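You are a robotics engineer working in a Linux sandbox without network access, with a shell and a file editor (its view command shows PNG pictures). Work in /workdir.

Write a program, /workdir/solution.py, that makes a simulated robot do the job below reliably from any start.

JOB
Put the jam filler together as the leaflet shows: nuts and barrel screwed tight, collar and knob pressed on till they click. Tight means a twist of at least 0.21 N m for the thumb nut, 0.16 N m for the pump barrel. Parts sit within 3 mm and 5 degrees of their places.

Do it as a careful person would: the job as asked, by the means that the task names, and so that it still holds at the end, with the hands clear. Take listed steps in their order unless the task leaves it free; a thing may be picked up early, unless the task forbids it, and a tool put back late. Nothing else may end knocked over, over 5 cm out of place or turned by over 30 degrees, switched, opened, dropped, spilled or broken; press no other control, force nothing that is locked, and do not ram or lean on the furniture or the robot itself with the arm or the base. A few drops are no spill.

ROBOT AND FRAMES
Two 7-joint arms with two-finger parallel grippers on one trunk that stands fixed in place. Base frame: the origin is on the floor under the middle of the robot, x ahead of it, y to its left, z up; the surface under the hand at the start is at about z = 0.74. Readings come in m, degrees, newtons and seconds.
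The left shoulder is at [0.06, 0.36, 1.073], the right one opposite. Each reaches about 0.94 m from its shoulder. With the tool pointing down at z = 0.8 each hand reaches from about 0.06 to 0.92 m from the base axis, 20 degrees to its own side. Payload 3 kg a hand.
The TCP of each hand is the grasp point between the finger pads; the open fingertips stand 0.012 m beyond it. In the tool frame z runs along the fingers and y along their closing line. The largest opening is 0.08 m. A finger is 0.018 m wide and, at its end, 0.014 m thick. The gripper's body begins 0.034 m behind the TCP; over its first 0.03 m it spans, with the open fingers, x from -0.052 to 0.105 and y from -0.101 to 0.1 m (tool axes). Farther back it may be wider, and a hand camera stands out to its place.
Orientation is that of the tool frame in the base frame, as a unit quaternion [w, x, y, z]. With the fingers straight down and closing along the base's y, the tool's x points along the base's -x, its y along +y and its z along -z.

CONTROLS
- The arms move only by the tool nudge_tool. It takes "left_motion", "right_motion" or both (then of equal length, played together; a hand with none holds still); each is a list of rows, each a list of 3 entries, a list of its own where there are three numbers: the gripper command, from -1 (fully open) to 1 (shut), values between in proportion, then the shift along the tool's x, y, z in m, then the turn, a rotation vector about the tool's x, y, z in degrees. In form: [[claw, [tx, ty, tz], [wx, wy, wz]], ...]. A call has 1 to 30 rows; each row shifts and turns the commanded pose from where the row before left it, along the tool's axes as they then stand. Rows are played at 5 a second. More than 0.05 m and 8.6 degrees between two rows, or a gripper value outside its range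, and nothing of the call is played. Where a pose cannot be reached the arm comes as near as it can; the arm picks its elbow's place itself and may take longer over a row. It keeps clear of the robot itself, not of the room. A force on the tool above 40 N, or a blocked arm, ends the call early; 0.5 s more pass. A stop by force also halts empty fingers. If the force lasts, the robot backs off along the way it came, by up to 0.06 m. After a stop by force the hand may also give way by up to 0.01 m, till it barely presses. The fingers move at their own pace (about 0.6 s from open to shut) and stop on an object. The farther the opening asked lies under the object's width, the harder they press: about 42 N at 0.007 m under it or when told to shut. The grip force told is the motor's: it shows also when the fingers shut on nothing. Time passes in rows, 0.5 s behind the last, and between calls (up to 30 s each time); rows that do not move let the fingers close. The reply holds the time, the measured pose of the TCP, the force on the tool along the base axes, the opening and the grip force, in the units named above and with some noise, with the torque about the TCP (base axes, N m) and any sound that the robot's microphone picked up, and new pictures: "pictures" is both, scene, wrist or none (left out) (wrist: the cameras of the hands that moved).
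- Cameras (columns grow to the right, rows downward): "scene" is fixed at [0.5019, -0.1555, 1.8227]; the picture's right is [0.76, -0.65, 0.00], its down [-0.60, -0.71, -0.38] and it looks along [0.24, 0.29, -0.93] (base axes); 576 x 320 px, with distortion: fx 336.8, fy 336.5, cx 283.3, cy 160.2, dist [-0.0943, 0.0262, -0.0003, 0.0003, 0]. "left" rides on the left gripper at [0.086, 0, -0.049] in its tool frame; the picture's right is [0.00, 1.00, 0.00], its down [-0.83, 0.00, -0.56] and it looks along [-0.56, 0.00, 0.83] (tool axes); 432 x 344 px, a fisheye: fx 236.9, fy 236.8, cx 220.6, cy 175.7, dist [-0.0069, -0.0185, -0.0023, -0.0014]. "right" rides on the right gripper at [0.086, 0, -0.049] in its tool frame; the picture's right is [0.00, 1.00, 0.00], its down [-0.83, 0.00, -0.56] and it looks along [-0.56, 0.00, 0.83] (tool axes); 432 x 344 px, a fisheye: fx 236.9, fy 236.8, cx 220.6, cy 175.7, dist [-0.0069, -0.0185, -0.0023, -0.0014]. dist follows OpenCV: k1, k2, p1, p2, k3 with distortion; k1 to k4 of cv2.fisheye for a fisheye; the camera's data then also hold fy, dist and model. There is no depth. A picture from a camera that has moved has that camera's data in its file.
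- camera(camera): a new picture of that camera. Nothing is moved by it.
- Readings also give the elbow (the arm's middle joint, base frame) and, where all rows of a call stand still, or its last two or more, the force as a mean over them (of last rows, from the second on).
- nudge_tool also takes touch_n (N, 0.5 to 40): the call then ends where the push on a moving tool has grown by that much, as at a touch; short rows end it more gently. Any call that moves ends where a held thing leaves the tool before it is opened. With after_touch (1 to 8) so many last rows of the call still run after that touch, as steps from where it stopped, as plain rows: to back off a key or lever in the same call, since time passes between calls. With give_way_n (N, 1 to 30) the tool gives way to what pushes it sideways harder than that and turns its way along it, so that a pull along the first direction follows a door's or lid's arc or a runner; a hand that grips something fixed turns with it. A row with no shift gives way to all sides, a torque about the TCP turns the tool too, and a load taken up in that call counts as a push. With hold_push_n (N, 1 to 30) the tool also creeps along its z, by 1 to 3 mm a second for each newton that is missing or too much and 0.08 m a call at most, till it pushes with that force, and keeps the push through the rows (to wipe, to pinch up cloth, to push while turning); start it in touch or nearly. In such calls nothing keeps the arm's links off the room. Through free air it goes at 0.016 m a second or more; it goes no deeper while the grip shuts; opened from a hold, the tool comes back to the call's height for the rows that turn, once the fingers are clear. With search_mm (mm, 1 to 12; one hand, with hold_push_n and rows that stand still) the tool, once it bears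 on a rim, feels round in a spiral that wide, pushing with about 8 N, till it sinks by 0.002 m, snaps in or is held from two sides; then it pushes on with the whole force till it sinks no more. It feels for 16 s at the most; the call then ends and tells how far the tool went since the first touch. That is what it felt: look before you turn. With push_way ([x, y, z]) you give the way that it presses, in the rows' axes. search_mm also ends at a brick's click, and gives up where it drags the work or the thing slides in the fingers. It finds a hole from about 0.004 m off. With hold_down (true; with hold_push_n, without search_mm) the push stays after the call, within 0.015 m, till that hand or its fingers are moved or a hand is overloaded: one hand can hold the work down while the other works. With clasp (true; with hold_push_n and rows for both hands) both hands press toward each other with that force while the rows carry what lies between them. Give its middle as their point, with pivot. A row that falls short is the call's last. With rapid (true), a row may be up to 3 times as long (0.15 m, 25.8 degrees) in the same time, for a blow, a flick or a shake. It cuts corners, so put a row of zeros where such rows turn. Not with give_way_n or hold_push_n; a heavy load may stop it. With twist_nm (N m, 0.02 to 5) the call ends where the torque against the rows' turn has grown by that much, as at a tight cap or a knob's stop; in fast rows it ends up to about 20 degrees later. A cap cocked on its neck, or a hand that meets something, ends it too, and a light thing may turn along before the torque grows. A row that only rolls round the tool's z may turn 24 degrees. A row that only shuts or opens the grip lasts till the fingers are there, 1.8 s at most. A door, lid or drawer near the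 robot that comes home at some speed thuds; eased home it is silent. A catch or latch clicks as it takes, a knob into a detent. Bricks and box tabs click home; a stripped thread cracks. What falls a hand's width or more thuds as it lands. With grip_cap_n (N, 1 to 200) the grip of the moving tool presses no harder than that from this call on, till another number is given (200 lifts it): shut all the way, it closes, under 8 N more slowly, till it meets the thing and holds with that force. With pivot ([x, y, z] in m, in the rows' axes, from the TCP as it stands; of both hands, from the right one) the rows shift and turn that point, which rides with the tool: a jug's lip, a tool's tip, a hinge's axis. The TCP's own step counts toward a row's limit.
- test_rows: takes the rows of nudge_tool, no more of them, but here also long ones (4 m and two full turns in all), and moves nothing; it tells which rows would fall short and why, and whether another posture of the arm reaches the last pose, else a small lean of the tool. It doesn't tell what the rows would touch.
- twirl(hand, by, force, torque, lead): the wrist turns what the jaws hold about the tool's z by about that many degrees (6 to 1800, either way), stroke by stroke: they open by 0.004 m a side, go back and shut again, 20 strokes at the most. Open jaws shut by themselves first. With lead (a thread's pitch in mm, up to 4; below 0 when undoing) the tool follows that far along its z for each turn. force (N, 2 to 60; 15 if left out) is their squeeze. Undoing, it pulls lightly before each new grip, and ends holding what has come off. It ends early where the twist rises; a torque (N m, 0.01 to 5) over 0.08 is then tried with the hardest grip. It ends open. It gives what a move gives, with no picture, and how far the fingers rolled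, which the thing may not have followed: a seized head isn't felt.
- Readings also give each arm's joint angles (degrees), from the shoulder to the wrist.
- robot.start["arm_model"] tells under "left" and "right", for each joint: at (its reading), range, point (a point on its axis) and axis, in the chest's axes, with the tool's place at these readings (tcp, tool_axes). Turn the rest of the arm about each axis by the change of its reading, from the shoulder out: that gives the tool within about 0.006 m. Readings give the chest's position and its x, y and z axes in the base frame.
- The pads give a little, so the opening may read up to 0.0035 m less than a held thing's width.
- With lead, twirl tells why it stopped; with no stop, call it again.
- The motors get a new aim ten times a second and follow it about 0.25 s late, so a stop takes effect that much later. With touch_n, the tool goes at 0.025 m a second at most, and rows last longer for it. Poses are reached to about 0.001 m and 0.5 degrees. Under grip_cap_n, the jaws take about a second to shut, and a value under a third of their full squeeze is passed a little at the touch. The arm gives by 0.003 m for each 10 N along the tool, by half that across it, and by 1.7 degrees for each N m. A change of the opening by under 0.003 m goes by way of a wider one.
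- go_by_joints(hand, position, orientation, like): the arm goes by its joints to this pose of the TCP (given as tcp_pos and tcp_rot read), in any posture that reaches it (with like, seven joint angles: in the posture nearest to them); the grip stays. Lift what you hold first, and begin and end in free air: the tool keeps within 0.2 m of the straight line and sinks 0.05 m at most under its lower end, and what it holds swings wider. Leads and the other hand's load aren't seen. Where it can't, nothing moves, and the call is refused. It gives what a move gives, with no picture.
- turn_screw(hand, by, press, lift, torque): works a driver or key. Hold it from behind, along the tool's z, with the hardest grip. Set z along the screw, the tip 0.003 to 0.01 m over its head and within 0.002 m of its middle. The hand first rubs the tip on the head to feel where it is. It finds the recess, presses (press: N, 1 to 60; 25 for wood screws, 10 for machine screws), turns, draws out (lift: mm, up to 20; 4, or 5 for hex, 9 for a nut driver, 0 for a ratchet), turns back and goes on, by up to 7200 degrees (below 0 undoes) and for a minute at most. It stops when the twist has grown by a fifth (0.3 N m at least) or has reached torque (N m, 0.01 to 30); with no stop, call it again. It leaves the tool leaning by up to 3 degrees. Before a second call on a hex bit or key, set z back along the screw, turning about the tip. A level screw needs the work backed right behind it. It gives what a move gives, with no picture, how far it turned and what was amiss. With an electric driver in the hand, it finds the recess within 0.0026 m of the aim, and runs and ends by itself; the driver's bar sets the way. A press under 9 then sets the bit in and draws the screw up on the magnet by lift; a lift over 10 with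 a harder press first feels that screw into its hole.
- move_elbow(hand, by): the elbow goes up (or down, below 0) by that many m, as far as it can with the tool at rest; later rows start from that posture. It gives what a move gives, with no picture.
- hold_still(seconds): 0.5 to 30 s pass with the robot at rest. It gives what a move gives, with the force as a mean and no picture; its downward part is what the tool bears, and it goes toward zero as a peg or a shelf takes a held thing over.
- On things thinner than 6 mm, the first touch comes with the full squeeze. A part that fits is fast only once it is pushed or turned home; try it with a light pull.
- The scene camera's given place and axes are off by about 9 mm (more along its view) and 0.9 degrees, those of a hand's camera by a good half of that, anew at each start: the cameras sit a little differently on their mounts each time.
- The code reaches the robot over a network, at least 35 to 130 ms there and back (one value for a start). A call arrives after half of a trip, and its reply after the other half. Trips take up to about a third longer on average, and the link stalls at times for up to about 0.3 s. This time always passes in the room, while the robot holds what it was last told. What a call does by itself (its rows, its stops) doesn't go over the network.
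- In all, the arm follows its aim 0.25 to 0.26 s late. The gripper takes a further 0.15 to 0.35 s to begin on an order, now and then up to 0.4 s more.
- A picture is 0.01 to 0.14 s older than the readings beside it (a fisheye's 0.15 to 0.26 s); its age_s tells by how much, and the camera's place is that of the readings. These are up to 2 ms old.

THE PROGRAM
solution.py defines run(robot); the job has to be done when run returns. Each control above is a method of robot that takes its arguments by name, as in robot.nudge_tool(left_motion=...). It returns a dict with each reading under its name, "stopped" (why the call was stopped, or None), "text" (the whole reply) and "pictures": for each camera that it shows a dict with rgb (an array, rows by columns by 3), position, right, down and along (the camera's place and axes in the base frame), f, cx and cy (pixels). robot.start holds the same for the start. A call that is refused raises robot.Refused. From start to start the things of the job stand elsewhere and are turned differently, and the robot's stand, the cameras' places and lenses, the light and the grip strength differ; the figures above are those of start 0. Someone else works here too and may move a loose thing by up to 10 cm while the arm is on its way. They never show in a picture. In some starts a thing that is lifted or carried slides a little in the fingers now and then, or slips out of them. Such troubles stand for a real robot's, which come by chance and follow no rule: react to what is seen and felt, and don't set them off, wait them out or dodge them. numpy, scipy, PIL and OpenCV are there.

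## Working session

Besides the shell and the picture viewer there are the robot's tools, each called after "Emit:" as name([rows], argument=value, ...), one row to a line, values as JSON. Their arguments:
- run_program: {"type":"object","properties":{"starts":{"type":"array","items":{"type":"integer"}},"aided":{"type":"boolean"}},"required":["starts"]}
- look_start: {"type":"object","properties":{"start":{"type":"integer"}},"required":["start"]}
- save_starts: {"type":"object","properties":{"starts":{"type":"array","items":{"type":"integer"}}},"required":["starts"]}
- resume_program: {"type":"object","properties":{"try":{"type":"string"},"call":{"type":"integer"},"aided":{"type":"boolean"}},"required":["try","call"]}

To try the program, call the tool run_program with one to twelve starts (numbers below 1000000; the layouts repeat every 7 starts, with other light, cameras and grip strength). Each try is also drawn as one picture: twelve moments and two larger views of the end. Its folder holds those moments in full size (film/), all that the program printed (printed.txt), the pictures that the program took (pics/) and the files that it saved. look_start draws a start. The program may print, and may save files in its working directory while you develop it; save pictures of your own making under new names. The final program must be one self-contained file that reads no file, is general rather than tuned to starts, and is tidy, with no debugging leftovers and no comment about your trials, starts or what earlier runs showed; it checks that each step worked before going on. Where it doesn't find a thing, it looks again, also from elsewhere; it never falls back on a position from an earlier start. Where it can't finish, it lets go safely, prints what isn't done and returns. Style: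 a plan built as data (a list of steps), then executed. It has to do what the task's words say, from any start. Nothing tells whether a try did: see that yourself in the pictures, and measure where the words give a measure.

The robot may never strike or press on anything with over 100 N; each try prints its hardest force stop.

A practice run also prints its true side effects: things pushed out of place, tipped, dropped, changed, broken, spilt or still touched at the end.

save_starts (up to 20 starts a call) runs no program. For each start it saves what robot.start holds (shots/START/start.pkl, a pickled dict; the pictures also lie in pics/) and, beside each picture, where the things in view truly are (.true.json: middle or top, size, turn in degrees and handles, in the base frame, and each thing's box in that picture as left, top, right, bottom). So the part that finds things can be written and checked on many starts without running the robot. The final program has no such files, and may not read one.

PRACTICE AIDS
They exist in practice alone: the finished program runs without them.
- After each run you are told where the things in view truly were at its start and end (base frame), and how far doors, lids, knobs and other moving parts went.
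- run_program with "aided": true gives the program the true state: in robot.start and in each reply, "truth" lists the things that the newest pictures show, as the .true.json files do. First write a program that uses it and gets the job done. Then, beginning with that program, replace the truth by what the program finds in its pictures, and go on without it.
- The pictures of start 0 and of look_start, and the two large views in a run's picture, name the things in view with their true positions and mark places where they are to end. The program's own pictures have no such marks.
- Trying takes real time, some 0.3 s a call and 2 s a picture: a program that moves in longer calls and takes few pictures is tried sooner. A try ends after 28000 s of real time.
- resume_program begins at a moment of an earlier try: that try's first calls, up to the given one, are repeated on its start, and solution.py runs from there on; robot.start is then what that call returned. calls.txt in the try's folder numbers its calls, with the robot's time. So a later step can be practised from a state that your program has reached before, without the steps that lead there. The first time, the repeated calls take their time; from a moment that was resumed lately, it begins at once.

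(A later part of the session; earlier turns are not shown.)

Emit:
run_program(starts=[116,117,118,119,120,121,122,123,124,125,126,127])

```text
start 116: the program ran to its end; ended at 1267 s after 544 calls; force stops 0; side effects: none; picture: runs/037_start116/film.png
truly, at the start (base frame, m): filler base middle [0.77, 0.162, 0.784], turned -68.0 degrees; pump block middle [0.844, 0.432, 0.756], turned -96.0 degrees; jam nozzle middle [0.78, -0.081, 0.762], turned -87.0 degrees; jam nozzle middle [0.783, -0.151, 0.762], turned -87.0 degrees; valve cage middle [0.766, 0.481, 0.758], turned -81.0 degrees; valve ball middle [0.78, -0.241, 0.759], turned -87.0 degrees; jam hopper middle [0.875, -0.232, 0.796], turned -87.0 degrees; hopper lid middle [0.672, 0.455, 0.757], turned -98.0 degrees; piston middle [0.882, -0.071, 0.802], turned -87.0 degrees; thumb nut middle [0.752, 0.335, 0.747], turned -84.0 degrees; thumb nut middle [0.642, 0.338, 0.747], turned -87.0 degrees; pump barrel middle [0.885, -0.136, 0.783], turned -87.0 degrees; barrel collar middle [0.658, -0.038, 0.748], turned -110.0 degrees; pump knob middle [0.648, -0.114, 0.755], turned -119.0 degrees; draining board middle [0.832, -0.164, 0.752], turned -87.0 degrees
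truly, at the end (base frame, m): filler base middle [0.68, 0.174, 0.784], turned -75.0 degrees; pump block middle [0.695, 0.178, 0.796], turned -75.0 degrees; jam nozzle middle [0.624, 0.205, 0.794], turned -75.0 degrees; jam nozzle middle [0.647, 0.119, 0.794], turned -75.0 degrees; jam hopper middle [0.695, 0.216, 0.862], turned -69.0 degrees; hopper lid middle [0.695, 0.215, 0.921], turned -119.0 degrees; piston middle [0.713, 0.146, 0.85], turned -58.0 degrees; thumb nut middle [0.682, 0.26, 0.819], turned -142.0 degrees; thumb nut middle [0.725, 0.102, 0.819], turned -99.0 degrees; pump barrel middle [0.713, 0.146, 0.832], turned -80.0 degrees; barrel collar middle [0.713, 0.146, 0.869], turned -92.0 degrees; pump knob middle [0.713, 0.146, 0.91], turned -39.0 degrees
knob pressed onto the rod: the left hand did not arrive (stopped in row 13 (left hand): the held thing left the tool; the commanded pose is now the measured one)
the jam filler is put together

start 117: the program ran to its end; ended at 1286 s after 551 calls; force stops 0; side effects: none; picture: runs/037_start117/film.png
truly, at the start (base frame, m): filler base middle [0.832, 0.165, 0.784], turned -93.0 degrees; pump block middle [0.916, 0.458, 0.756], turned -89.0 degrees; jam nozzle middle [0.824, -0.04, 0.762], turned -112.0 degrees; jam nozzle middle [0.798, -0.104, 0.762], turned -112.0 degrees; valve cage middle [0.647, 0.508, 0.758], turned -123.0 degrees; valve ball middle [0.757, -0.185, 0.759], turned -112.0 degrees; jam hopper middle [0.847, -0.216, 0.796], turned -112.0 degrees; hopper lid middle [0.663, 0.402, 0.757], turned -98.0 degrees; piston middle [0.921, -0.074, 0.802], turned -112.0 degrees; thumb nut middle [0.691, 0.272, 0.747], turned -70.0 degrees; thumb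 nut middle [0.804, 0.485, 0.747], turned -97.0 degrees; pump barrel middle [0.897, -0.134, 0.783], turned -112.0 degrees; barrel collar middle [0.648, 0.027, 0.748], turned -77.0 degrees; pump knob middle [0.625, -0.101, 0.755], turned -114.0 degrees; draining board middle [0.836, -0.136, 0.752], turned -112.0 degrees
truly, at the end (base frame, m): filler base middle [0.68, 0.168, 0.784], turned -67.0 degrees; pump block middle [0.694, 0.174, 0.796], turned -67.0 degrees; jam nozzle middle [0.62, 0.191, 0.794], turned -67.0 degrees; jam nozzle middle [0.655, 0.109, 0.794], turned -68.0 degrees; jam hopper middle [0.69, 0.211, 0.862], turned -117.0 degrees; hopper lid middle [0.69, 0.211, 0.921], turned -110.0 degrees; piston middle [0.716, 0.145, 0.85], turned -98.0 degrees; thumb nut middle [0.735, 0.102, 0.819], turned -140.0 degrees; thumb nut middle [0.671, 0.253, 0.819], turned -135.0 degrees; pump barrel middle [0.717, 0.144, 0.832], turned -97.0 degrees; barrel collar middle [0.717, 0.144, 0.869], turned -68.0 degrees; pump knob middle [0.716, 0.145, 0.91], turned -96.0 degrees
the jam filler is put together

start 118: the program ran to its end; ended at 1328 s after 581 calls; force stops 0; side effects: none; picture: runs/037_start118/film.png
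truly, at the start (base frame, m): filler base middle [0.761, 0.171, 0.784], turned -66.0 degrees; pump block middle [0.861, 0.43, 0.756], turned -91.0 degrees; jam nozzle middle [0.841, -0.059, 0.762], turned -117.0 degrees; jam nozzle middle [0.809, -0.122, 0.762], turned -117.0 degrees; valve cage middle [0.772, 0.516, 0.758], turned -57.0 degrees; valve ball middle [0.762, -0.199, 0.759], turned -117.0 degrees; jam hopper middle [0.85, -0.237, 0.796], turned -117.0 degrees; hopper lid middle [0.664, 0.432, 0.757], turned -59.0 degrees; piston middle [0.935, -0.101, 0.802], turned -117.0 degrees; thumb nut middle [0.783, 0.364, 0.747], turned -122.0 degrees; thumb nut middle [0.781, 0.441, 0.747], turned -85.0 degrees; pump barrel middle [0.906, -0.159, 0.783], turned -117.0 degrees; barrel collar middle [0.609, 0.0, 0.748], turned -83.0 degrees; pump knob middle [0.622, -0.141, 0.755], turned -71.0 degrees; draining board middle [0.845, -0.157, 0.752], turned -117.0 degrees
truly, at the end (base frame, m): filler base middle [0.674, 0.176, 0.784], turned -74.0 degrees; pump block middle [0.69, 0.181, 0.796], turned -74.0 degrees; jam nozzle middle [0.618, 0.208, 0.794], turned -75.0 degrees; jam nozzle middle [0.643, 0.121, 0.794], turned -74.0 degrees; jam hopper middle [0.689, 0.218, 0.862], turned -48.0 degrees; hopper lid middle [0.688, 0.217, 0.921], turned -81.0 degrees; piston middle [0.708, 0.149, 0.85], turned -88.0 degrees; thumb nut middle [0.676, 0.262, 0.819], turned -53.0 degrees; thumb nut middle [0.721, 0.104, 0.819], turned -154.0 degrees; pump barrel middle [0.708, 0.149, 0.832], turned -110.0 degrees; barrel collar middle [0.708, 0.149, 0.869], turned -49.0 degrees; pump knob middle [0.708, 0.149, 0.91], turned -44.0 degrees
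knob pressed onto the rod: the left hand did not arrive (stopped in row 14 (left hand): the held thing left the tool; the commanded pose is now the measured one)
the jam filler is put together

start 119: the program ran to its end; ended at 1405 s after 583 calls; force stops 0; side effects: none; picture: runs/037_start119/film.png
truly, at the start (base frame, m): filler base middle [0.794, 0.173, 0.784], turned -75.0 degrees; pump block middle [0.916, 0.46, 0.756], turned -106.0 degrees; jam nozzle middle [0.758, -0.077, 0.762], turned -89.0 degrees; jam nozzle middle [0.759, -0.147, 0.762], turned -89.0 degrees; valve cage middle [0.774, 0.525, 0.758], turned -105.0 degrees; valve ball middle [0.754, -0.237, 0.759], turned -89.0 degrees; jam hopper middle [0.849, -0.23, 0.796], turned -89.0 degrees; hopper lid middle [0.679, 0.439, 0.757], turned -79.0 degrees; piston middle [0.861, -0.07, 0.802], turned -89.0 degrees; thumb nut middle [0.647, 0.26, 0.747], turned -58.0 degrees; thumb nut middle [0.741, 0.343, 0.747], turned -86.0 degrees; pump barrel middle [0.862, -0.135, 0.783], turned -89.0 degrees; barrel collar middle [0.611, 0.09, 0.748], turned -74.0 degrees; pump knob middle [0.658, -0.091, 0.755], turned -86.0 degrees; draining board middle [0.808, -0.161, 0.752], turned -89.0 degrees
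truly, at the end (base frame, m): filler base middle [0.679, 0.167, 0.784], turned -66.0 degrees; pump block middle [0.694, 0.173, 0.796], turned -65.0 degrees; jam nozzle middle [0.619, 0.188, 0.794], turned -65.0 degrees; jam nozzle middle [0.656, 0.107, 0.794], turned -65.0 degrees; jam hopper middle [0.686, 0.211, 0.862], turned -27.0 degrees; hopper lid middle [0.687, 0.21, 0.921], turned -105.0 degrees; piston middle [0.717, 0.145, 0.85], turned -64.0 degrees; thumb nut middle [0.735, 0.103, 0.819], turned -86.0 degrees; thumb nut middle [0.667, 0.253, 0.819], turned -128.0 degrees; pump barrel middle [0.717, 0.144, 0.832], turned -73.0 degrees; barrel collar middle [0.717, 0.144, 0.869], turned -48.0 degrees; pump knob middle [0.717, 0.145, 0.91], turned -70.0 degrees
draw the base within reach: the collar is not where it was
the jam filler is put together

start 120: the program ran to its end; ended at 1221 s after 517 calls; force stops 0; side effects: none; picture: runs/037_start120/film.png
truly, at the start (base frame, m): filler base middle [0.757, 0.166, 0.784], turned -62.0 degrees; pump block middle [0.87, 0.479, 0.756], turned -108.0 degrees; jam nozzle middle [0.747, -0.043, 0.762], turned -87.0 degrees; jam nozzle middle [0.75, -0.113, 0.762], turned -87.0 degrees; valve cage middle [0.775, 0.49, 0.758], turned -79.0 degrees; valve ball middle [0.747, -0.203, 0.759], turned -87.0 degrees; jam hopper middle [0.842, -0.194, 0.796], turned -87.0 degrees; hopper lid middle [0.672, 0.452, 0.757], turned -77.0 degrees; piston middle [0.85, -0.033, 0.802], turned -87.0 degrees; thumb nut middle [0.7, 0.338, 0.747], turned -94.0 degrees; thumb nut middle [0.877, 0.343, 0.747], turned -88.0 degrees; pump barrel middle [0.853, -0.098, 0.783], turned -87.0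 degrees; barrel collar middle [0.586, 0.006, 0.748], turned -89.0 degrees; pump knob middle [0.64, -0.087, 0.755], turned -95.0 degrees; draining board middle [0.799, -0.126, 0.752], turned -87.0 degrees
truly, at the end (base frame, m): filler base middle [0.681, 0.172, 0.784], turned -71.0 degrees; pump block middle [0.696, 0.177, 0.796], turned -71.0 degrees; jam nozzle middle [0.623, 0.198, 0.794], turned -70.0 degrees; jam nozzle middle [0.652, 0.113, 0.794], turned -70.0 degrees; jam hopper middle [0.693, 0.214, 0.862], turned -103.0 degrees; hopper lid middle [0.694, 0.214, 0.921], turned -91.0 degrees; piston middle [0.716, 0.146, 0.85], turned -69.0 degrees; thumb nut middle [0.678, 0.258, 0.819], turned 174.0 degrees; thumb nut middle [0.732, 0.103, 0.819], turned -126.0 degrees; pump barrel middle [0.716, 0.146, 0.832], turned -74.0 degrees; barrel collar middle [0.716, 0.146, 0.869], turned -47.0 degrees; pump knob middle [0.716, 0.146, 0.91], turned -69.0 degrees
draw the base within reach: the left nut is not where it was
the jam filler is put together

start 121: the program ran to its end; ended at 1640 s after 942 calls; force stops 0; side effects: filler foot on the floor; picture: runs/037_start121/film.png
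truly, at the start (base frame, m): filler base middle [0.812, 0.155, 0.784], turned -109.0 degrees; pump block middle [0.844, 0.427, 0.756], turned -86.0 degrees; jam nozzle middle [0.778, -0.04, 0.762], turned -91.0 degrees; jam nozzle middle [0.776, -0.11, 0.762], turned -91.0 degrees; valve cage middle [0.765, 0.549, 0.758], turned -114.0 degrees; valve ball middle [0.767, -0.199, 0.759], turned -91.0 degrees; jam hopper middle [0.862, -0.196, 0.796], turned -91.0 degrees; hopper lid middle [0.662, 0.45, 0.757], turned -80.0 degrees; piston middle [0.881, -0.037, 0.802], turned -91.0 degrees; thumb nut middle [0.658, 0.296, 0.747], turned -105.0 degrees; thumb nut middle [0.761, 0.354, 0.747], turned -88.0 degrees; pump barrel middle [0.879, -0.102, 0.783], turned -91.0 degrees; barrel collar middle [0.604, 0.034, 0.748], turned -82.0 degrees; pump knob middle [0.671, -0.103, 0.755], turned -75.0 degrees; draining board middle [0.824, -0.126, 0.752], turned -91.0 degrees
truly, at the end (base frame, m): filler base middle [0.595, 0.167, 0.044], turned 156.0 degrees; pump block middle [0.844, 0.427, 0.756], turned -86.0 degrees; jam nozzle middle [0.778, -0.04, 0.762], turned -91.0 degrees; jam nozzle middle [0.776, -0.11, 0.762], turned -91.0 degrees; valve cage middle [0.765, 0.549, 0.758], turned -114.0 degrees; valve ball middle [0.767, -0.199, 0.759], turned -91.0 degrees; jam hopper middle [0.862, -0.196, 0.796], turned -91.0 degrees; hopper lid middle [0.662, 0.45, 0.757], turned -80.0 degrees; piston middle [0.881, -0.037, 0.802], turned -91.0 degrees; thumb nut middle [0.691, 0.35, 0.747], turned -106.0 degrees; thumb nut middle [0.761, 0.354, 0.747], turned -88.0 degrees; pump barrel middle [0.879, -0.102, 0.783], turned -91.0 degrees; barrel collar middle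 [0.622, -0.012, 0.748], turned -68.0 degrees; pump knob middle [0.671, -0.103, 0.755], turned -75.0 degrees
draw the base within reach: the right nut is not where it was
draw the base within reach: the base is not where it was
draw the base within reach: the base is nowhere to be seen
draw the base within reach: the base is nowhere to be seen
draw the base within reach: the base is nowhere to be seen
draw the base within reach: the base is nowhere to be seen
draw the base within reach: the base is nowhere to be seen
draw the base within reach: the base is nowhere to be seen
not done: draw the base within reach; block onto the studs; left thumb nut screwed tight; right thumb nut screwed tight; left nozzle into its socket; right nozzle into its socket; pump barrel screwed tight; draw the piston within reach; piston into the barrel; collar pressed onto the barrel; knob pressed onto the rod; valve cage into the blue ring; valve ball into the cage; hopper over the cage; lid onto the hopper; look the filler over

start 122: the program ran to its end; ended at 1166 s after 495 calls; force stops 0; side effects: none; picture: runs/037_start122/film.png
truly, at the start (base frame, m): filler base middle [0.787, 0.187, 0.784], turned -109.0 degrees; pump block middle [0.915, 0.453, 0.756], turned -98.0 degrees; jam nozzle middle [0.758, -0.008, 0.762], turned -91.0 degrees; jam nozzle middle [0.757, -0.078, 0.762], turned -91.0 degrees; valve cage middle [0.799, 0.534, 0.758], turned -86.0 degrees; valve ball middle [0.748, -0.168, 0.759], turned -91.0 degrees; jam hopper middle [0.843, -0.164, 0.796], turned -91.0 degrees; hopper lid middle [0.665, 0.46, 0.757], turned -116.0 degrees; piston middle [0.861, -0.005, 0.802], turned -91.0 degrees; thumb nut middle [0.823, 0.393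, 0.747], turned -109.0 degrees; thumb nut middle [0.827, 0.455, 0.747], turned -76.0 degrees; pump barrel middle [0.86, -0.07, 0.783], turned -91.0 degrees; barrel collar middle [0.588, -0.003, 0.748], turned -99.0 degrees; pump knob middle [0.619, -0.108, 0.755], turned -101.0 degrees; draining board middle [0.804, -0.094, 0.752], turned -91.0 degrees
truly, at the end (base frame, m): filler base middle [0.684, 0.186, 0.784], turned -66.0 degrees; pump block middle [0.699, 0.193, 0.796], turned -66.0 degrees; jam nozzle middle [0.624, 0.209, 0.794], turned -66.0 degrees; jam nozzle middle [0.661, 0.126, 0.794], turned -66.0 degrees; jam hopper middle [0.693, 0.231, 0.862], turned 13.0 degrees; hopper lid middle [0.693, 0.23, 0.921], turned -130.0 degrees; piston middle [0.722, 0.164, 0.85], turned -79.0 degrees; thumb nut middle [0.674, 0.272, 0.819], turned -134.0 degrees; thumb nut middle [0.74, 0.121, 0.819], turned -93.0 degrees; pump barrel middle [0.722, 0.164, 0.832], turned -72.0 degrees; barrel collar middle [0.722, 0.164, 0.869], turned -69.0 degrees; pump knob middle [0.722, 0.164, 0.91], turned -84.0 degrees
the jam filler is put together

start 123: the program ran to its end; ended at 1266 s after 531 calls; force stops 0; side effects: none; picture: runs/037_start123/film.png
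truly, at the start (base frame, m): filler base middle [0.77, 0.162, 0.784], turned -68.0 degrees; pump block middle [0.844, 0.432, 0.756], turned -96.0 degrees; jam nozzle middle [0.78, -0.081, 0.762], turned -87.0 degrees; jam nozzle middle [0.783, -0.151, 0.762], turned -87.0 degrees; valve cage middle [0.766, 0.481, 0.758], turned -81.0 degrees; valve ball middle [0.78, -0.241, 0.759], turned -87.0 degrees; jam hopper middle [0.875, -0.232, 0.796], turned -87.0 degrees; hopper lid middle [0.672, 0.455, 0.757], turned -98.0 degrees; piston middle [0.882, -0.071, 0.802], turned -87.0 degrees; thumb nut middle [0.752, 0.335, 0.747], turned -84.0 degrees; thumb nut middle [0.642, 0.338, 0.747], turned -87.0 degrees; pump barrel middle [0.885, -0.136, 0.783], turned -87.0 degrees; barrel collar middle [0.658, -0.038, 0.748], turned -110.0 degrees; pump knob middle [0.648, -0.114, 0.755], turned -119.0 degrees
truly, at the end (base frame, m): filler base middle [0.675, 0.172, 0.784], turned -76.0 degrees; pump block middle [0.69, 0.175, 0.796], turned -76.0 degrees; jam nozzle middle [0.619, 0.204, 0.794], turned -76.0 degrees; jam nozzle middle [0.641, 0.117, 0.794], turned -76.0 degrees; jam hopper middle [0.691, 0.213, 0.862], turned 22.0 degrees; hopper lid middle [0.691, 0.213, 0.921], turned -121.0 degrees; piston middle [0.707, 0.143, 0.85], turned -52.0 degrees; thumb nut middle [0.68, 0.258, 0.819], turned -120.0 degrees; thumb nut middle [0.719, 0.099, 0.819], turned -56.0 degrees; pump barrel middle [0.707, 0.143, 0.832], turned -70.0 degrees; barrel collar middle [0.707, 0.143, 0.869], turned -93.0 degrees; pump knob middle [0.707, 0.143, 0.91], turned -98.0 degrees
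the jam filler is put together

start 124: the program ran to its end; ended at 1414 s after 658 calls; force stops 0; side effects: none; picture: runs/037_start124/film.png
truly, at the start (base frame, m): filler base middle [0.832, 0.165, 0.784], turned -93.0 degrees; pump block middle [0.916, 0.458, 0.756], turned -89.0 degrees; jam nozzle middle [0.824, -0.04, 0.762], turned -112.0 degrees; jam nozzle middle [0.798, -0.104, 0.762], turned -112.0 degrees; valve cage middle [0.647, 0.508, 0.758], turned -123.0 degrees; valve ball middle [0.757, -0.185, 0.759], turned -112.0 degrees; jam hopper middle [0.847, -0.216, 0.796], turned -112.0 degrees; hopper lid middle [0.663, 0.402, 0.757], turned -98.0 degrees; piston middle [0.921, -0.074, 0.802], turned -112.0 degrees; thumb nut middle [0.691, 0.272, 0.747], turned -70.0 degrees; thumb nut middle [0.804, 0.485, 0.747], turned -97.0 degrees; pump barrel middle [0.897, -0.134, 0.783], turned -112.0 degrees; barrel collar middle [0.648, 0.027, 0.748], turned -77.0 degrees; pump knob middle [0.625, -0.101, 0.755], turned -114.0 degrees; draining board middle [0.836, -0.136, 0.752], turned -112.0 degrees
truly, at the end (base frame, m): filler base middle [0.674, 0.168, 0.784], turned -65.0 degrees; pump block middle [0.688, 0.175, 0.796], turned -65.0 degrees; jam nozzle middle [0.613, 0.191, 0.794], turned -66.0 degrees; jam nozzle middle [0.651, 0.108, 0.794], turned -65.0 degrees; jam hopper middle [0.681, 0.212, 0.862], turned -100.0 degrees; hopper lid middle [0.681, 0.212, 0.921], turned -117.0 degrees; piston middle [0.711, 0.146, 0.85], turned -81.0 degrees; thumb nut middle [0.731, 0.104, 0.819], turned -95.0 degrees; thumb nut middle [0.662, 0.253, 0.819], turned -106.0 degrees; pump barrel middle [0.711, 0.146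, 0.832], turned -100.0 degrees; barrel collar middle [0.711, 0.146, 0.869], turned -66.0 degrees; pump knob middle [0.711, 0.146, 0.91], turned -96.0 degrees
draw the base within reach: the right nut is not where it was
left thumb nut screwed tight: the left hand did not arrive (stopped in row 10 (left hand): the held thing left the tool; the commanded pose is now the measured one)
the jam filler is put together

start 125: the program ran to its end; ended at 1250 s after 530 calls; force stops 0; side effects: none; picture: runs/037_start125/film.png
truly, at the start (base frame, m): filler base middle [0.761, 0.171, 0.784], turned -66.0 degrees; pump block middle [0.861, 0.43, 0.756], turned -91.0 degrees; jam nozzle middle [0.841, -0.059, 0.762], turned -117.0 degrees; jam nozzle middle [0.809, -0.122, 0.762], turned -117.0 degrees; valve cage middle [0.772, 0.516, 0.758], turned -57.0 degrees; valve ball middle [0.762, -0.199, 0.759], turned -117.0 degrees; jam hopper middle [0.85, -0.237, 0.796], turned -117.0 degrees; hopper lid middle [0.664, 0.432, 0.757], turned -59.0 degrees; piston middle [0.935, -0.101, 0.802], turned -117.0 degrees; thumb nut middle [0.783, 0.364, 0.747], turned -122.0 degrees; thumb nut middle [0.781, 0.441, 0.747], turned -85.0 degrees; pump barrel middle [0.906, -0.159, 0.783], turned -117.0 degrees; barrel collar middle [0.609, 0.0, 0.748], turned -83.0 degrees; pump knob middle [0.622, -0.141, 0.755], turned -71.0 degrees
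truly, at the end (base frame, m): filler base middle [0.671, 0.174, 0.784], turned -75.0 degrees; pump block middle [0.686, 0.177, 0.796], turned -75.0 degrees; jam nozzle middle [0.615, 0.204, 0.794], turned -74.0 degrees; jam nozzle middle [0.638, 0.117, 0.794], turned -75.0 degrees; jam hopper middle [0.686, 0.215, 0.862], turned -53.0 degrees; hopper lid middle [0.686, 0.215, 0.921], turned -81.0 degrees; piston middle [0.704, 0.145, 0.85], turned -86.0 degrees; thumb nut middle [0.673, 0.26, 0.819], turned -174.0 degrees; thumb nut middle [0.717, 0.101, 0.819], turned -123.0 degrees; pump barrel middle [0.704, 0.145, 0.832], turned -98.0 degrees; barrel collar middle [0.704, 0.145, 0.869], turned -47.0 degrees; pump knob middle [0.704, 0.145, 0.91], turned -49.0 degrees
the jam filler is put together

start 126: the program ran to its end; ended at 1226 s after 561 calls; force stops 0; side effects: none; picture: runs/037_start126/film.png
truly, at the start (base frame, m): filler base middle [0.794, 0.173, 0.784], turned -75.0 degrees; pump block middle [0.916, 0.46, 0.756], turned -106.0 degrees; jam nozzle middle [0.758, -0.077, 0.762], turned -89.0 degrees; jam nozzle middle [0.759, -0.147, 0.762], turned -89.0 degrees; valve cage middle [0.774, 0.525, 0.758], turned -105.0 degrees; valve ball middle [0.754, -0.237, 0.759], turned -89.0 degrees; jam hopper middle [0.849, -0.23, 0.796], turned -89.0 degrees; hopper lid middle [0.679, 0.439, 0.757], turned -79.0 degrees; piston middle [0.861, -0.07, 0.802], turned -89.0 degrees; thumb nut middle [0.647, 0.26, 0.747], turned -58.0 degrees; thumb nut middle [0.741, 0.343, 0.747], turned -86.0 degrees; pump barrel middle [0.862, -0.135, 0.783], turned -89.0 degrees; barrel collar middle [0.611, 0.09, 0.748], turned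 -74.0 degrees; pump knob middle [0.658, -0.091, 0.755], turned -86.0 degrees
truly, at the end (base frame, m): filler base middle [0.68, 0.17, 0.784], turned -62.0 degrees; pump block middle [0.694, 0.178, 0.796], turned -62.0 degrees; jam nozzle middle [0.619, 0.188, 0.794], turned -62.0 degrees; jam nozzle middle [0.661, 0.109, 0.794], turned -62.0 degrees; jam hopper middle [0.686, 0.214, 0.862], turned -98.0 degrees; hopper lid middle [0.685, 0.213, 0.921], turned -102.0 degrees; piston middle [0.718, 0.15, 0.85], turned -57.0 degrees; thumb nut middle [0.665, 0.255, 0.819], turned -71.0 degrees; thumb nut middle [0.741, 0.109, 0.819], turned -122.0 degrees; pump barrel middle [0.719, 0.15, 0.832], turned -67.0 degrees; barrel collar middle [0.719, 0.15, 0.869], turned -51.0 degrees; pump knob middle [0.718, 0.15, 0.91], turned -66.0 degrees
the jam filler is put together

start 127: the program ran to its end; ended at 1187 s after 538 calls; force stops 0; side effects: none; picture: runs/037_start127/film.png
truly, at the start (base frame, m): filler base middle [0.757, 0.166, 0.784], turned -62.0 degrees; pump block middle [0.87, 0.479, 0.756], turned -108.0 degrees; jam nozzle middle [0.747, -0.043, 0.762], turned -87.0 degrees; jam nozzle middle [0.75, -0.113, 0.762], turned -87.0 degrees; valve cage middle [0.775, 0.49, 0.758], turned -79.0 degrees; valve ball middle [0.747, -0.203, 0.759], turned -87.0 degrees; jam hopper middle [0.842, -0.194, 0.796], turned -87.0 degrees; hopper lid middle [0.672, 0.452, 0.757], turned -77.0 degrees; piston middle [0.85, -0.033, 0.802], turned -87.0 degrees; thumb nut middle [0.7, 0.338, 0.747], turned -94.0 degrees; thumb nut middle [0.877, 0.343, 0.747], turned -88.0 degrees; pump barrel middle [0.853, -0.098, 0.783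], turned -87.0 degrees; barrel collar middle [0.586, 0.006, 0.748], turned -89.0 degrees; pump knob middle [0.64, -0.087, 0.755], turned -95.0 degrees; draining board middle [0.799, -0.126, 0.752], turned -87.0 degrees
truly, at the end (base frame, m): filler base middle [0.675, 0.173, 0.784], turned -73.0 degrees; pump block middle [0.69, 0.178, 0.796], turned -73.0 degrees; jam nozzle middle [0.618, 0.203, 0.794], turned -73.0 degrees; jam nozzle middle [0.644, 0.117, 0.794], turned -73.0 degrees; jam hopper middle [0.689, 0.215, 0.862], turned -15.0 degrees; hopper lid middle [0.69, 0.215, 0.921], turned -96.0 degrees; piston middle [0.709, 0.146, 0.85], turned -69.0 degrees; thumb nut middle [0.675, 0.259, 0.819], turned -157.0 degrees; thumb nut middle [0.723, 0.102, 0.819], turned -121.0 degrees; pump barrel middle [0.709, 0.146, 0.832], turned -88.0 degrees; barrel collar middle [0.709, 0.146, 0.869], turned -52.0 degrees; pump knob middle [0.709, 0.146, 0.91], turned -73.0 degrees
the jam filler is put together
```

View /workdir/runs/037_start121/film.png

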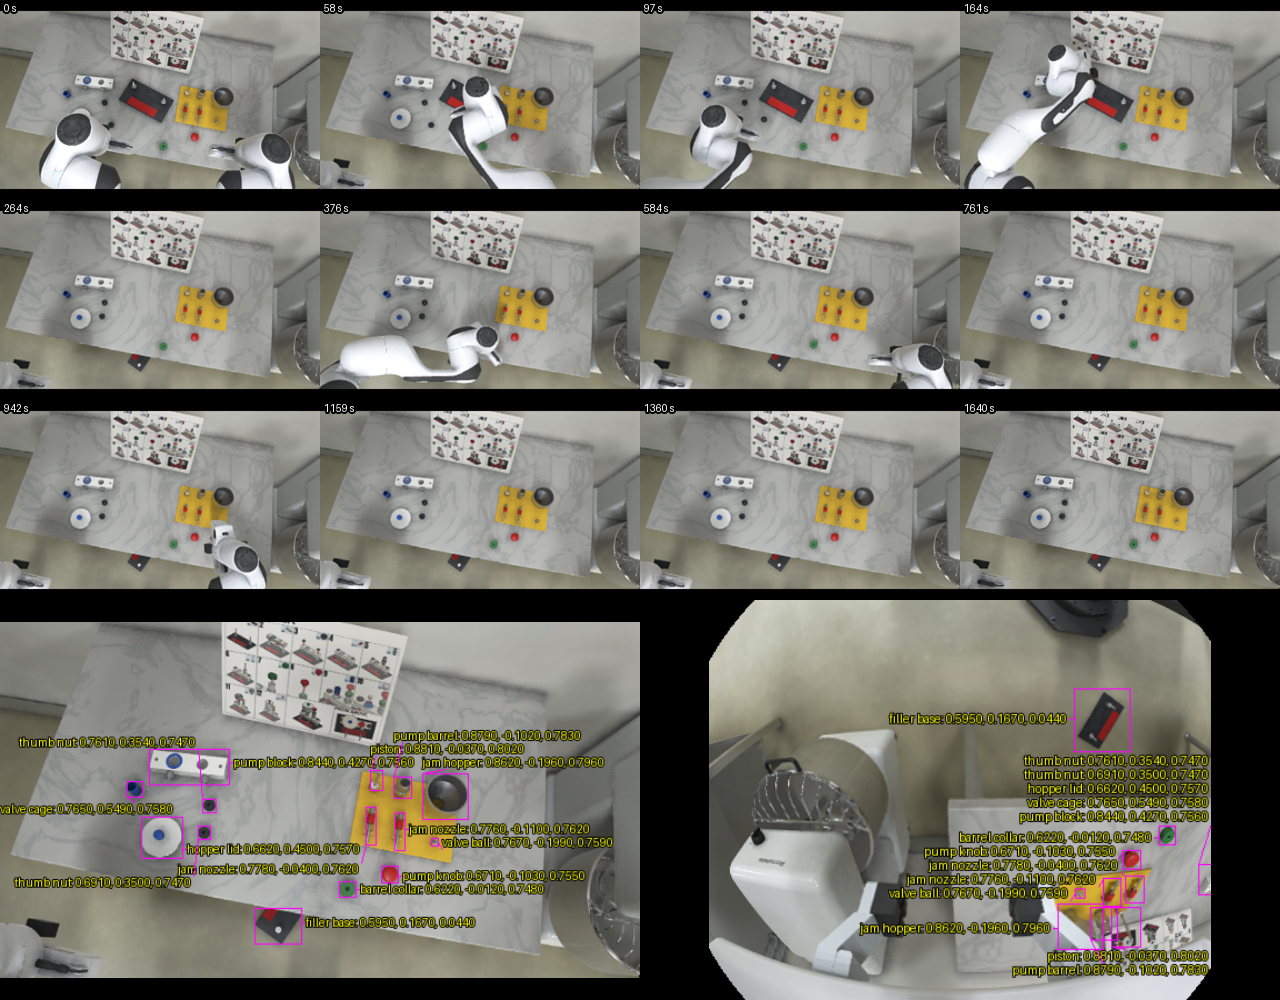

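```bash
cd /workdir; head -c 1500 runs/037_start121/calls.txt; echo ...; sed -n 60,140p runs/037_start121/calls.txt | cut -c1-160; cat fin.py; ls runs/037_start121/pics | head -80 | tr '\n' ' '
```

```text
1 2.8 s nudge_tool
2 5.3 s nudge_tool
3 6.4 s hold_still
4 6.5 s camera
5 10.4 s nudge_tool
6 11.5 s hold_still
7 11.6 s camera
8 14.1 s nudge_tool
9 15.2 s hold_still
10 15.3 s camera
11 17.2 s nudge_tool
12 18.2 s hold_still
13 18.3 s camera
14 21.5 s nudge_tool
15 22.6 s hold_still
16 22.6 s camera
17 26.8 s nudge_tool
18 27.9 s hold_still
19 28.0 s camera
20 30.6 s nudge_tool
21 31.7 s hold_still
22 31.7 s camera
23 35.1 s nudge_tool
24 36.2 s hold_still
25 36.3 s camera
26 48.1 s nudge_tool
27 49.2 s hold_still
28 49.3 s camera
29 53.1 s nudge_tool
30 57.9 s nudge_tool
31 59.0 s hold_still
32 59.1 s camera
33 62.2 s nudge_tool
34 63.3 s hold_still
35 63.5 s camera
36 67.7 s nudge_tool
37 68.8 s hold_still
38 68.9 s camera
39 71.5 s nudge_tool
40 72.5 s hold_still
41 72.6 s camera
42 76.0 s nudge_tool
43 77.1 s hold_still
44 77.2 s camera
45 85.0 s nudge_tool
46 85.7 s nudge_tool
47 89.7 s nudge_tool
48 90.8 s hold_still
49 90.9 s camera
50 92.0 s hold_still
51 93.2 s nudge_tool
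52 94.6 s nudge_tool
53 95.7 s hold_still
54 97.5 s nudge_tool
55 98.5 s hold_still
56 98.8 s camera
57 102.2 s nudge_tool
58 103.3 s hold_still
59 103.4 s camera
60 108.0 s nudge_tool
61 109.1 s hold_still
62 109.1 s camera
63 120.0 s nudge_tool
64 121.1 s hold_still
65 121.2 s camera
66 124.5 s nudge_tool
67 125.6 s hold_still
68 125.7 s camera
69 130.3 s nudge_tool
70 131.4 s hold_still
71 131.5 s camera
72 137.2 s nudge_tool
73 138.3 s hold_still
74 138.3 s camera
75 139.1 s nudge_tool
76 142....
60 108.0 s nudge_tool
61 109.1 s hold_still
62 109.1 s camera
63 120.0 s nudge_tool
64 121.1 s hold_still
65 121.2 s camera
66 124.5 s nudge_tool
67 125.6 s hold_still
68 125.7 s camera
69 130.3 s nudge_tool
70 131.4 s hold_still
71 131.5 s camera
72 137.2 s nudge_tool
73 138.3 s hold_still
74 138.3 s camera
75 139.1 s nudge_tool
76 142.4 s nudge_tool
77 143.5 s hold_still
78 143.6 s camera
79 144.5 s nudge_tool
80 145.2 s nudge_tool
81 146.0 s nudge_tool
82 147.7 s nudge_tool
83 150.3 s nudge_tool
84 151.4 s hold_still
85 151.5 s camera
86 152.7 s nudge_tool
87 153.8 s hold_still
88 153.8 s camera
89 157.2 s nudge_tool
90 158.4 s nudge_tool
91 159.8 s nudge_tool
92 163.5 s nudge_tool
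93 164.6 s hold_still
94 164.7 s camera
95 165.5 s nudge_tool
96 168.5 s nudge_tool
97 169.6 s hold_still
98 169.7 s camera
99 170.5 s nudge_tool
100 171.9 s nudge_tool
101 178.5 s nudge_tool
102 185.1 s nudge_tool
103 188.4 s nudge_tool
104 190.2 s nudge_tool
105 191.6 s nudge_tool
106 194.6 s nudge_tool
107 195.6 s hold_still
108 195.7 s camera
109 198.1 s nudge_tool
110 199.2 s hold_still
111 199.3 s camera
112 202.3 s nudge_tool
113 203.4 s hold_still
114 203.5 s camera
115 204.4 s nudge_tool
116 205.2 s nudge_tool
117 206.4 s nudge_tool
118 210.3 s nudge_tool
119 212.3 s nudge_tool
120 213.7 s nudge_tool
121 215.6 s nudge_tool
122 216.7 s hold_still
123 216.8 s camera
124 218.1 s nudge_tool
125 219.2 s hold_still
126 219.3 s camera
127 222.7 s nudge_tool
128 223.8 s hold_still
129 223.9 s camera
130 228.5 s nudge_tool
131 229.5 s hold_still
132 229.6 s camera
133 233.3 s nudge_tool
134 234.4 s hold_still
135 234.5 s camera
136 237.9 s nudge_tool
137 238.9 s hold_still
138 239.0 s camera
139 243.6 s nudge_tool
140 244.7 s hold_still
"""fin.py run start call call ... : sheet of the pictures that a final-build try took at these camera calls"""
import sys,glob,json,cv2,numpy as np
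from geo import save, grid
def pics(run,start):
    d=glob.glob(f'runs/{int(run):03d}_start{start}')[0]
    cams=[int(l.split()[0]) for l in open(d+'/calls.txt') if l.split()[3]=='camera']
    files=sorted(f for f in glob.glob(d+'/pics/*.png') if '/000_' not in f)
    return dict(zip(cams,files)),len(cams),len(files)
if __name__=='__main__':
    P,a,b=pics(*sys.argv[1:3]); print(a,b); ims=[]
    for c in map(int,sys.argv[3:]):
        im=cv2.imread(P[c])[::-1,::-1,::-1].copy(); j=json.load(open(P[c][:-3]+'json')); print(c,P[c].split('/')[-1],j['position'],j['along'])
        cv2.putText(im,str(c),(4,16),0,0.6,(255,255,0),2); ims.append(im)
    save('a',grid(ims,4))
000_left.json 000_left.png 000_right.json 000_right.png 000_scene.json 000_scene.png 005_left.json 005_left.png 009_left.json 009_left.png 012_left.json 012_left.png 016_left.json 016_left.png 020_left.json 020_left.png 024_left.json 024_left.png 027_left.json 027_left.png 031_left.json 031_left.png 035_left.json 035_left.png 040_right.json 040_right.png 044_right.json 044_right.png 048_right.json 048_right.png 051_right.json 051_right.png 055_right.json 055_right.png 062_left.json 062_left.png 070_left.json 070_left.png 074_left.json 074_left.png 078_left.json 078_left.png 082_left.json 082_left.png 085_left.json 085_left.png 089_left.json 089_left.png 093_left.json 093_left.png 097_left.json 097_left.png 105_left.json 105_left.png 109_left.json 109_left.png 116_left.json 116_left.png 120_left.json 120_left.png 132_left.json 132_left.png 136_left.json 136_left.png 139_left.json 139_left.png 149_left.json 149_left.png 152_left.json 152_left.png 156_left.json 156_left.png 159_left.json 159_left.png 162_left.json 162_left.png 166_left.json 166_left.png 169_left.json 169_left.png 
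```

```bash
cd /workdir && cat src/d_search.py
```

```text
# ---------------------------------------------------------------- finding things

@dataclass(frozen=True)
class Mark:
    """The coloured patch that gives a thing away: tone, middle and sides (mm), step in yaw."""
    tone: str
    point: tuple
    sides: tuple
    step: int = 360


MARKS = {
    "base": Mark("red", (0, -40, 12), (40, 150), 90),
    "board": Mark("yellow", (0, 0, 6), (190, 250), 90),
    "block": Mark("blue", (-36, 0, 32), (42, 42), 4),
    "lid": Mark("blue", (0, 0, 23), (23, 28)),
    "cage": Mark("blue", (0, 0, 18), (27, 40)),
    "collar": Mark("green", (0, 0, 9), (37, 40)),
    "knob": Mark("red", (0, 0, 23), (37, 40)),
    "nut": Mark("dark", (0, 0, 9), (28, 30)),
    "nozzle": Mark("red", (0, 0, 28), (18, 21), 10),
}
FORWARDS = turn([90, 0, 0]) @ turn([0, 0, 90])
RACK = {
    "left nozzle": frame(np.array([-85, -4, 22]) * MM, FORWARDS),
    "right nozzle": frame(np.array([-15, -4, 22]) * MM, FORWARDS),
    "barrel": frame(np.array([-25, 55, 6]) * MM),
    "piston": frame(np.array([-90, 55, 6]) * MM),
    "hopper": frame(np.array([70, 40, 6]) * MM),
    "ball": frame(np.array([75, -57, 10]) * MM),
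}
LOOSE = ("base", "board", "block", "lid", "cage", "collar", "knob", "left nut", "right nut")
RESTS = {
    "block": (0, 180, 270), "nut": (0, 42, 90, 180), "nozzle": (94,), "barrel": (0, 90, 180), "piston": (0, 94),
    "collar": (0, 90, 180), "knob": (0, 60, 180), "cage": (0, 90, 180), "ball": (0,),
    "hopper": (0, 63, 90, 180), "lid": (0,),
}
RESTING, TUMBLED = (8, 8, 0, 0, 0, 5), (8, 8, 8, 8, 8, 8)
LEVELS = (0, 6, 12, 71)  # of the counter, the board, the base and the mounted block, in mm
SEEN = 0.55
COUNTER_DEPTH, COUNTER_RIGHT, COUNTER_LEFT = 0.45, -0.37, 0.75


class Scene:
    """All that is known about the counter and the things on it."""

    def __init__(self):
        self.things = {name: Thing(name, name.split()[-1]) for name in LOOSE + tuple(RACK)}
        self.front = None

    def __getitem__(self, name):
        return self.things[name]

    def known(self, *without):
        return [thing for thing in self.things.values() if thing.known and thing not in without]

    def small(self):
        """The things that stand loose and may be put aside."""
        return [thing for thing in self.known() if thing.name in LOOSE[3:] + ("hopper",) and thing.carrier is None]

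    def cloud(self, *without):
        return np.vstack([np.zeros((0, 3))] + [apply(thing.pose, thing.shape.skin) for thing in self.known(*without)])

    def screens(self, *without):
        """The things at rest, which may hide others."""
        return [(other.shape, other.pose) for other in self.known(*without) if other.root.carrier is None]

    def touched(self):
        for thing in self.things.values():
            thing.views = []

    def confirm(self, thing, picture, span=0.01, least=SEEN):
        """Measures a resting thing anew; false if the picture shows that it is not about where it was."""
        thing, block = thing.root, self["block"]
        shape, others = thing.shape, self.screens(thing)
        if block.fitted and block.root is thing:
            shape, others = shape.joined(block.shape, block.offset), self.screens(thing, block)
        if extent(shape, thing.pose, picture, others) < 1.5 * shape.radius / picture.pixel_size(thing.middle):
            trace("   hidden", thing.name, picture.number)  #DEV
            return True
        pose, quality = fit(shape, thing.pose, [picture], RESTING, None, others)
        if quality < 0.85:
            nearby = slide(shape, thing.pose, picture, span, others)[0]
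            trial = fit(shape, nearby, [picture], RESTING, None, others)
            pose, quality = trial if trial[1] > quality + 0.05 else (pose, quality)
        log("confirm", thing, pose, quality, picture)  #DEV
        if quality < least:
            return quality >= 0.8 * thing.merit
        thing.views = (thing.views[-1:] if apart(pose, thing.pose) < 2.5 * MM else []) + [picture]
        if len(thing.views) > 1:
            pose = fit(shape, pose, thing.views, RESTING, None, others, (3, 2))[0]
        thing.pose = pose
        return True

    def refresh(self, pictures):
        """Measures anew the loose things that these pictures show well, for a fall may have pushed them."""
        for thing, picture in product(self.known(), pictures):
            near = picture.shows(picture.project(thing.middle), 50) and picture.pixel_size(thing.middle) < 1.4 * MM
            if near and thing.carrier is None:
                self.confirm(thing, picture, 0.02, 0.8)

    def sound(self, part, home, expected, travel, picture):
        """Measures a part that should be on its way into a seat: its pose and how well that fits."""
        others, play = self.screens(part), (0.1, 0.1, 3, 0.5, 0.5, 0)
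        start = home @ frame(expected * MM * UP)
        pose, quality = fit(part.shape, start, [picture], play, start, others)
        shifts = np.outer(np.arange(-6, 6.1, 0.5) * MM, home[:3, 2])
        for short in np.arange(0, travel + 1, 12) * MM:
            start = scan(part.shape, home @ frame(short * UP), [picture], shifts, others, 4)[0]
            trial = fit(part.shape, start, [picture], play, start, others)
            pose, quality = trial if trial[1] > quality + 0.1 else (pose, quality)
        log("sound", part, pose, quality, picture)  #DEV
        return pose, quality

    def proposals(self, thing, picture):
        """Poses at which the picture might show the thing, from the patches of its colour."""
        mark, others = MARKS[thing.kind], self.screens(thing)
        point = np.array(mark.point) * MM
        if thing.lost:
            spot = ground(apply(thing.last_pose, thing.shape.middle))
            last = rested(thing.shape, spot, bearing(thing.last_pose[:3, 0]))
            yield slide(thing.shape, last, picture, 0.1, others, 12)[0]
        for pixels in picture.blobs(mark.tone):
            patch = picture.on_level(pixels, TABLE + point[2])
            centre, sides, angle = cv2.minAreaRect((patch[:, :2] / MM).astype(np.float32))
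            ratio = np.sort(sides) / mark.sides
            centre = np.r_[np.array(centre) * MM, TABLE + point[2]]
            if ratio.min() < 0.55 or ratio[0] > 1.6 or ratio[1] > 2.4 or picture.pixel_size(centre) > 2.5 * MM:
                continue
            poses = [frame(centre, turn(UP * (angle + yaw))) @ frame(-point) for yaw in range(0, 360, mark.step)]
            span = max(0.006, 0.08 * mark.sides[1] * MM)
            if len(poses) > 4:
                poses = sorted(poses, key=lambda pose: -slide(thing.shape, pose, picture, 3 * MM, (), 12)[1])[:3]
            yield max((slide(thing.shape, pose, picture, span, others) for pose in poses), key=second)[0]

    @staticmethod
    def racked(thing, pose, board_pose):
        return thing.name in RACK and apart(pose, board_pose @ RACK[thing.name]) < 0.012

    def vacant(self, thing, pose, overlap=4 * MM):
        """Whether a thing could be at a pose without lying inside another; its own holder is no hindrance."""
        skin, middle = apply(pose, thing.shape.skin), apply(pose, thing.shape.middle)
        near = [other for other in self.known(thing)
                if length(other.middle - middle) < other.shape.radius + thing.shape.radius
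                and not (other.kind == "board" and self.racked(thing, pose, other.pose))
                and not (thing.kind == "board" and other.name in RACK)]
        return all(clearance(other.shape, other.pose, skin) > -overlap
                   and clearance(thing.shape, pose, apply(other.pose, other.shape.skin)) > -overlap for other in near)

    def find(self, thing, pictures):
        """Looks for a thing all over these pictures and tells whether it is there."""
        others = self.screens(thing)
        found = []
        for picture in pictures:
            for pose in self.proposals(thing, picture):
                pose, quality = fit(thing.shape, pose, [picture], RESTING, None, others)
                fresh = all(apart(pose, earlier) > 3 * MM for _, earlier in found)
                if fresh and quality > 0.4 and self.vacant(thing, pose):
                    pose, quality = fit(thing.shape, pose, pictures, RESTING, None, others)
                    found.append((quality, pose))
                    log("found", thing, pose, quality, picture)  #DEV
        quality, pose = max(found, key=first, default=(0, None))
        if quality >= SEEN:
            thing.found(pose, quality)
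        return quality >= SEEN

    def guesses(self, thing, picture, around, span):
        """Poses for a thing that may have tumbled, likeliest first, from a sweep round a place."""
        shape = thing.shape
        step = max(2.4 * MM, shape.radius / 15)
        half = span / np.ceil(span / (15 * step))
        cell, marks = level_shifts(half, step), np.arange(half - span, span, 2 * half)
        attitudes = []
        for tilt in RESTS[thing.kind]:
            arm = shape.radius * (1.0 if thing.kind == "block" else np.sin(np.radians(tilt)))
            attitudes += [(yaw, tilt) for yaw in np.linspace(0, 360, int(2.4 * arm / step) + 1, endpoint=False)]
        taken = self.cloud(thing)
        taken = cKDTree(taken[taken[:, 2] > TABLE + 0.013, :2])
        found = []
        for spot in ground(around) + np.array(list(product(marks, marks, [0]))):
            places = spot + cell
            shifts = cell[picture.shows(picture.project(places)) & (taken.query(places[:, :2])[0] > 2 * MM)
                          & (np.abs(places[:, 0] - self.front - COUNTER_DEPTH / 2) < COUNTER_DEPTH / 2)]
            blur = max(2.0, 0.8 * step / picture.pixel_size(spot))
            for yaw, tilt in attitudes if len(shifts) else ():
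                pose = rested(shape, spot, yaw, tilt)
                scores = likeness(shape, pose, picture, shifts, (), 4 * blur, blur)
                found.append((scores.max(), shifted(pose, shifts[scores.argmax()])))
        return [pose for _, pose in sorted(found, key=first, reverse=True)]

    @staticmethod
    def is_board(shape, pose, pictures):
        """Whether an outline is filled with the board's colour, as those of its pegs and cups are."""
        middles = apply(pose, [piece.middle for piece in shape.solids])
        colours = np.vstack([picture.colours(picture.project(middles)[None])[0] for picture in pictures])
        return np.mean(TONES["yellow"](colours) > 0.7) > 0.8

    def weigh(self, thing, pose, pictures):
        """Fits a thing freely; the merit is less where it shows little, hangs in the air or lies in the counter."""
        shape, others = thing.shape, self.screens(thing)
        middle = frame(apply(pose, shape.middle))
        pose, quality = fit(shape, pose, pictures, TUMBLED, middle, others, (6, 4, 3, 2))
        lean = swing(pose[:3, 2], UP * np.sign(pose[2, 2]))
        if length(lean) < 14:
            level = spun(pose, 1, apply(pose, shape.middle), lean)
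            level = fit(shape, level, pictures, (3, 3, 3, 0, 0, 3), middle, others, (3, 2))
            pose, quality = level if level[1] > quality - 0.04 else (pose, quality)
        shown, *whole = (sum(extent(shape, at, view, screens) for view in pictures) for at, screens in (
            (pose, others), (pose, ()), (rested(shape, ground(middle[:3, 3]), bearing(pose[:3, 0])), ())))
        gap = min(lowest(shape, pose) - TABLE, max(0.0, clearance(shape, pose, self.cloud(thing)) - MM))
        merit = quality - 0.3 * (1 - shown / max(*whole, 1)) - 0.03 * max(0.0, abs(gap) / MM - 1)
        if thing.kind == "block" and tilt_of(pose) > 45:
            merit -= 0.05
        log("weigh", thing, pose, merit, pictures[-1])  #DEV
        return merit * (self.vacant(thing, pose) and not self.is_board(shape, pose, pictures)), pose

    def hunt_ball(self, ball, pictures, around, span):
        """The ball mirrors the ground, so that its outline hardly shows; it is told by its glitter."""
        radius = ball.shape.height / 2
        spots = ground(around) + level_shifts(span, max(MM, span / 85))
        spots = spots[np.abs(spots[:, 0] - self.front - COUNTER_DEPTH / 2) < COUNTER_DEPTH / 2]
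        centres = np.vstack([spots + (level * MM + radius) * UP for level in LEVELS])
        gaps = cKDTree(self.cloud(ball)).query(centres, distance_upper_bound=0.02)[0] - radius
        centres = centres[(gaps > -3 * MM) & (np.minimum(gaps, centres[:, 2] - radius - TABLE) < 1.5 * MM)]
        merits = 2 * np.mean([picture.glitter(centres, radius) for picture in pictures], axis=0) - 0.2
        return [(merits[index], frame(centres[index] - radius * UP)) for index in np.argsort(-merits)[:600]]

    def hunt(self, thing, pictures, around, span):
        """The merits and poses, best first, that a thing may have in several pictures of one place."""
        if thing.kind == "ball":
            return self.hunt_ball(thing, pictures, around, span)
        starts = []
        for picture in pictures[:2]:
            tried = []
            for pose in self.guesses(thing, picture, around, span)[:300]:
                middle = apply(pose, thing.shape.middle)
                if len(tried) < 40 and sum(length(middle - other) < 0.02 for other in tried) < 1.2 / span:
                    ray = picture.eye[:3, 3] - middle
                    start = scan(thing.shape, pose, pictures, np.outer(np.arange(30) * MM, ray / ray[2]))
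                    if self.vacant(thing, start[0], 7 * MM):
                        tried.append(middle)
                        starts.append(start)
        starts = [pose for pose, _ in sorted(starts, key=second, reverse=True)[:24]]
        if thing.name in RACK and self["board"].known:
            starts.append(self["board"].pose @ RACK[thing.name])
        return sorted((self.weigh(thing, pose, pictures) for pose in starts), key=first, reverse=True)

    def suspects(self, thing, pictures, around):
        """The few places round a point that are worth a closer look for a thing."""
        places = []
        for merit, pose in self.hunt(thing, pictures, around, 0.17):
            middle = apply(pose, thing.shape.middle)
            if merit > 0.42 and all(length(middle - other) > 0.03 for other in places):
                places.append(middle)
        return places[:3]

    def stock_board(self, pictures):
        """Takes the washed parts to be in their holders, with the board the way round that fits."""
        def evidence(pose):
            return sum(slide(self[name].shape, pose @ holder, picture, 0.005)[1]
                       for name, holder in RACK.items() for picture in pictures)

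        board = self["board"]
        board.pose = max((board.pose, spun(board.pose, 180)), key=evidence)
        for name, holder in RACK.items():
            self[name].pose = board.pose @ holder

    def find_front(self, pictures):
        """Finds the counter's front edge: the first sharp line that runs all across."""
        xs, ys = np.arange(0.35, 0.8, 0.002), np.arange(-0.3, 0.6, 0.01)
        points = np.stack(np.broadcast_arrays(xs[:, None], ys[None], TABLE), -1)
        steps = []
        for picture in pictures:
            pixels = picture.project(points)
            level, shown = np.log(picture.colours(pixels)[..., 2] + 0.05), picture.shows(pixels)
            steps.append(np.where(shown[6:] & shown[:-6], level[6:] - level[:-6], np.nan))
        steps = np.hstack(steps)
        counted = np.isfinite(steps).sum(1) >= 20
        self.front = float(xs[3:-3][counted][np.nanmedian(steps[counted], axis=1).argmax()])
```

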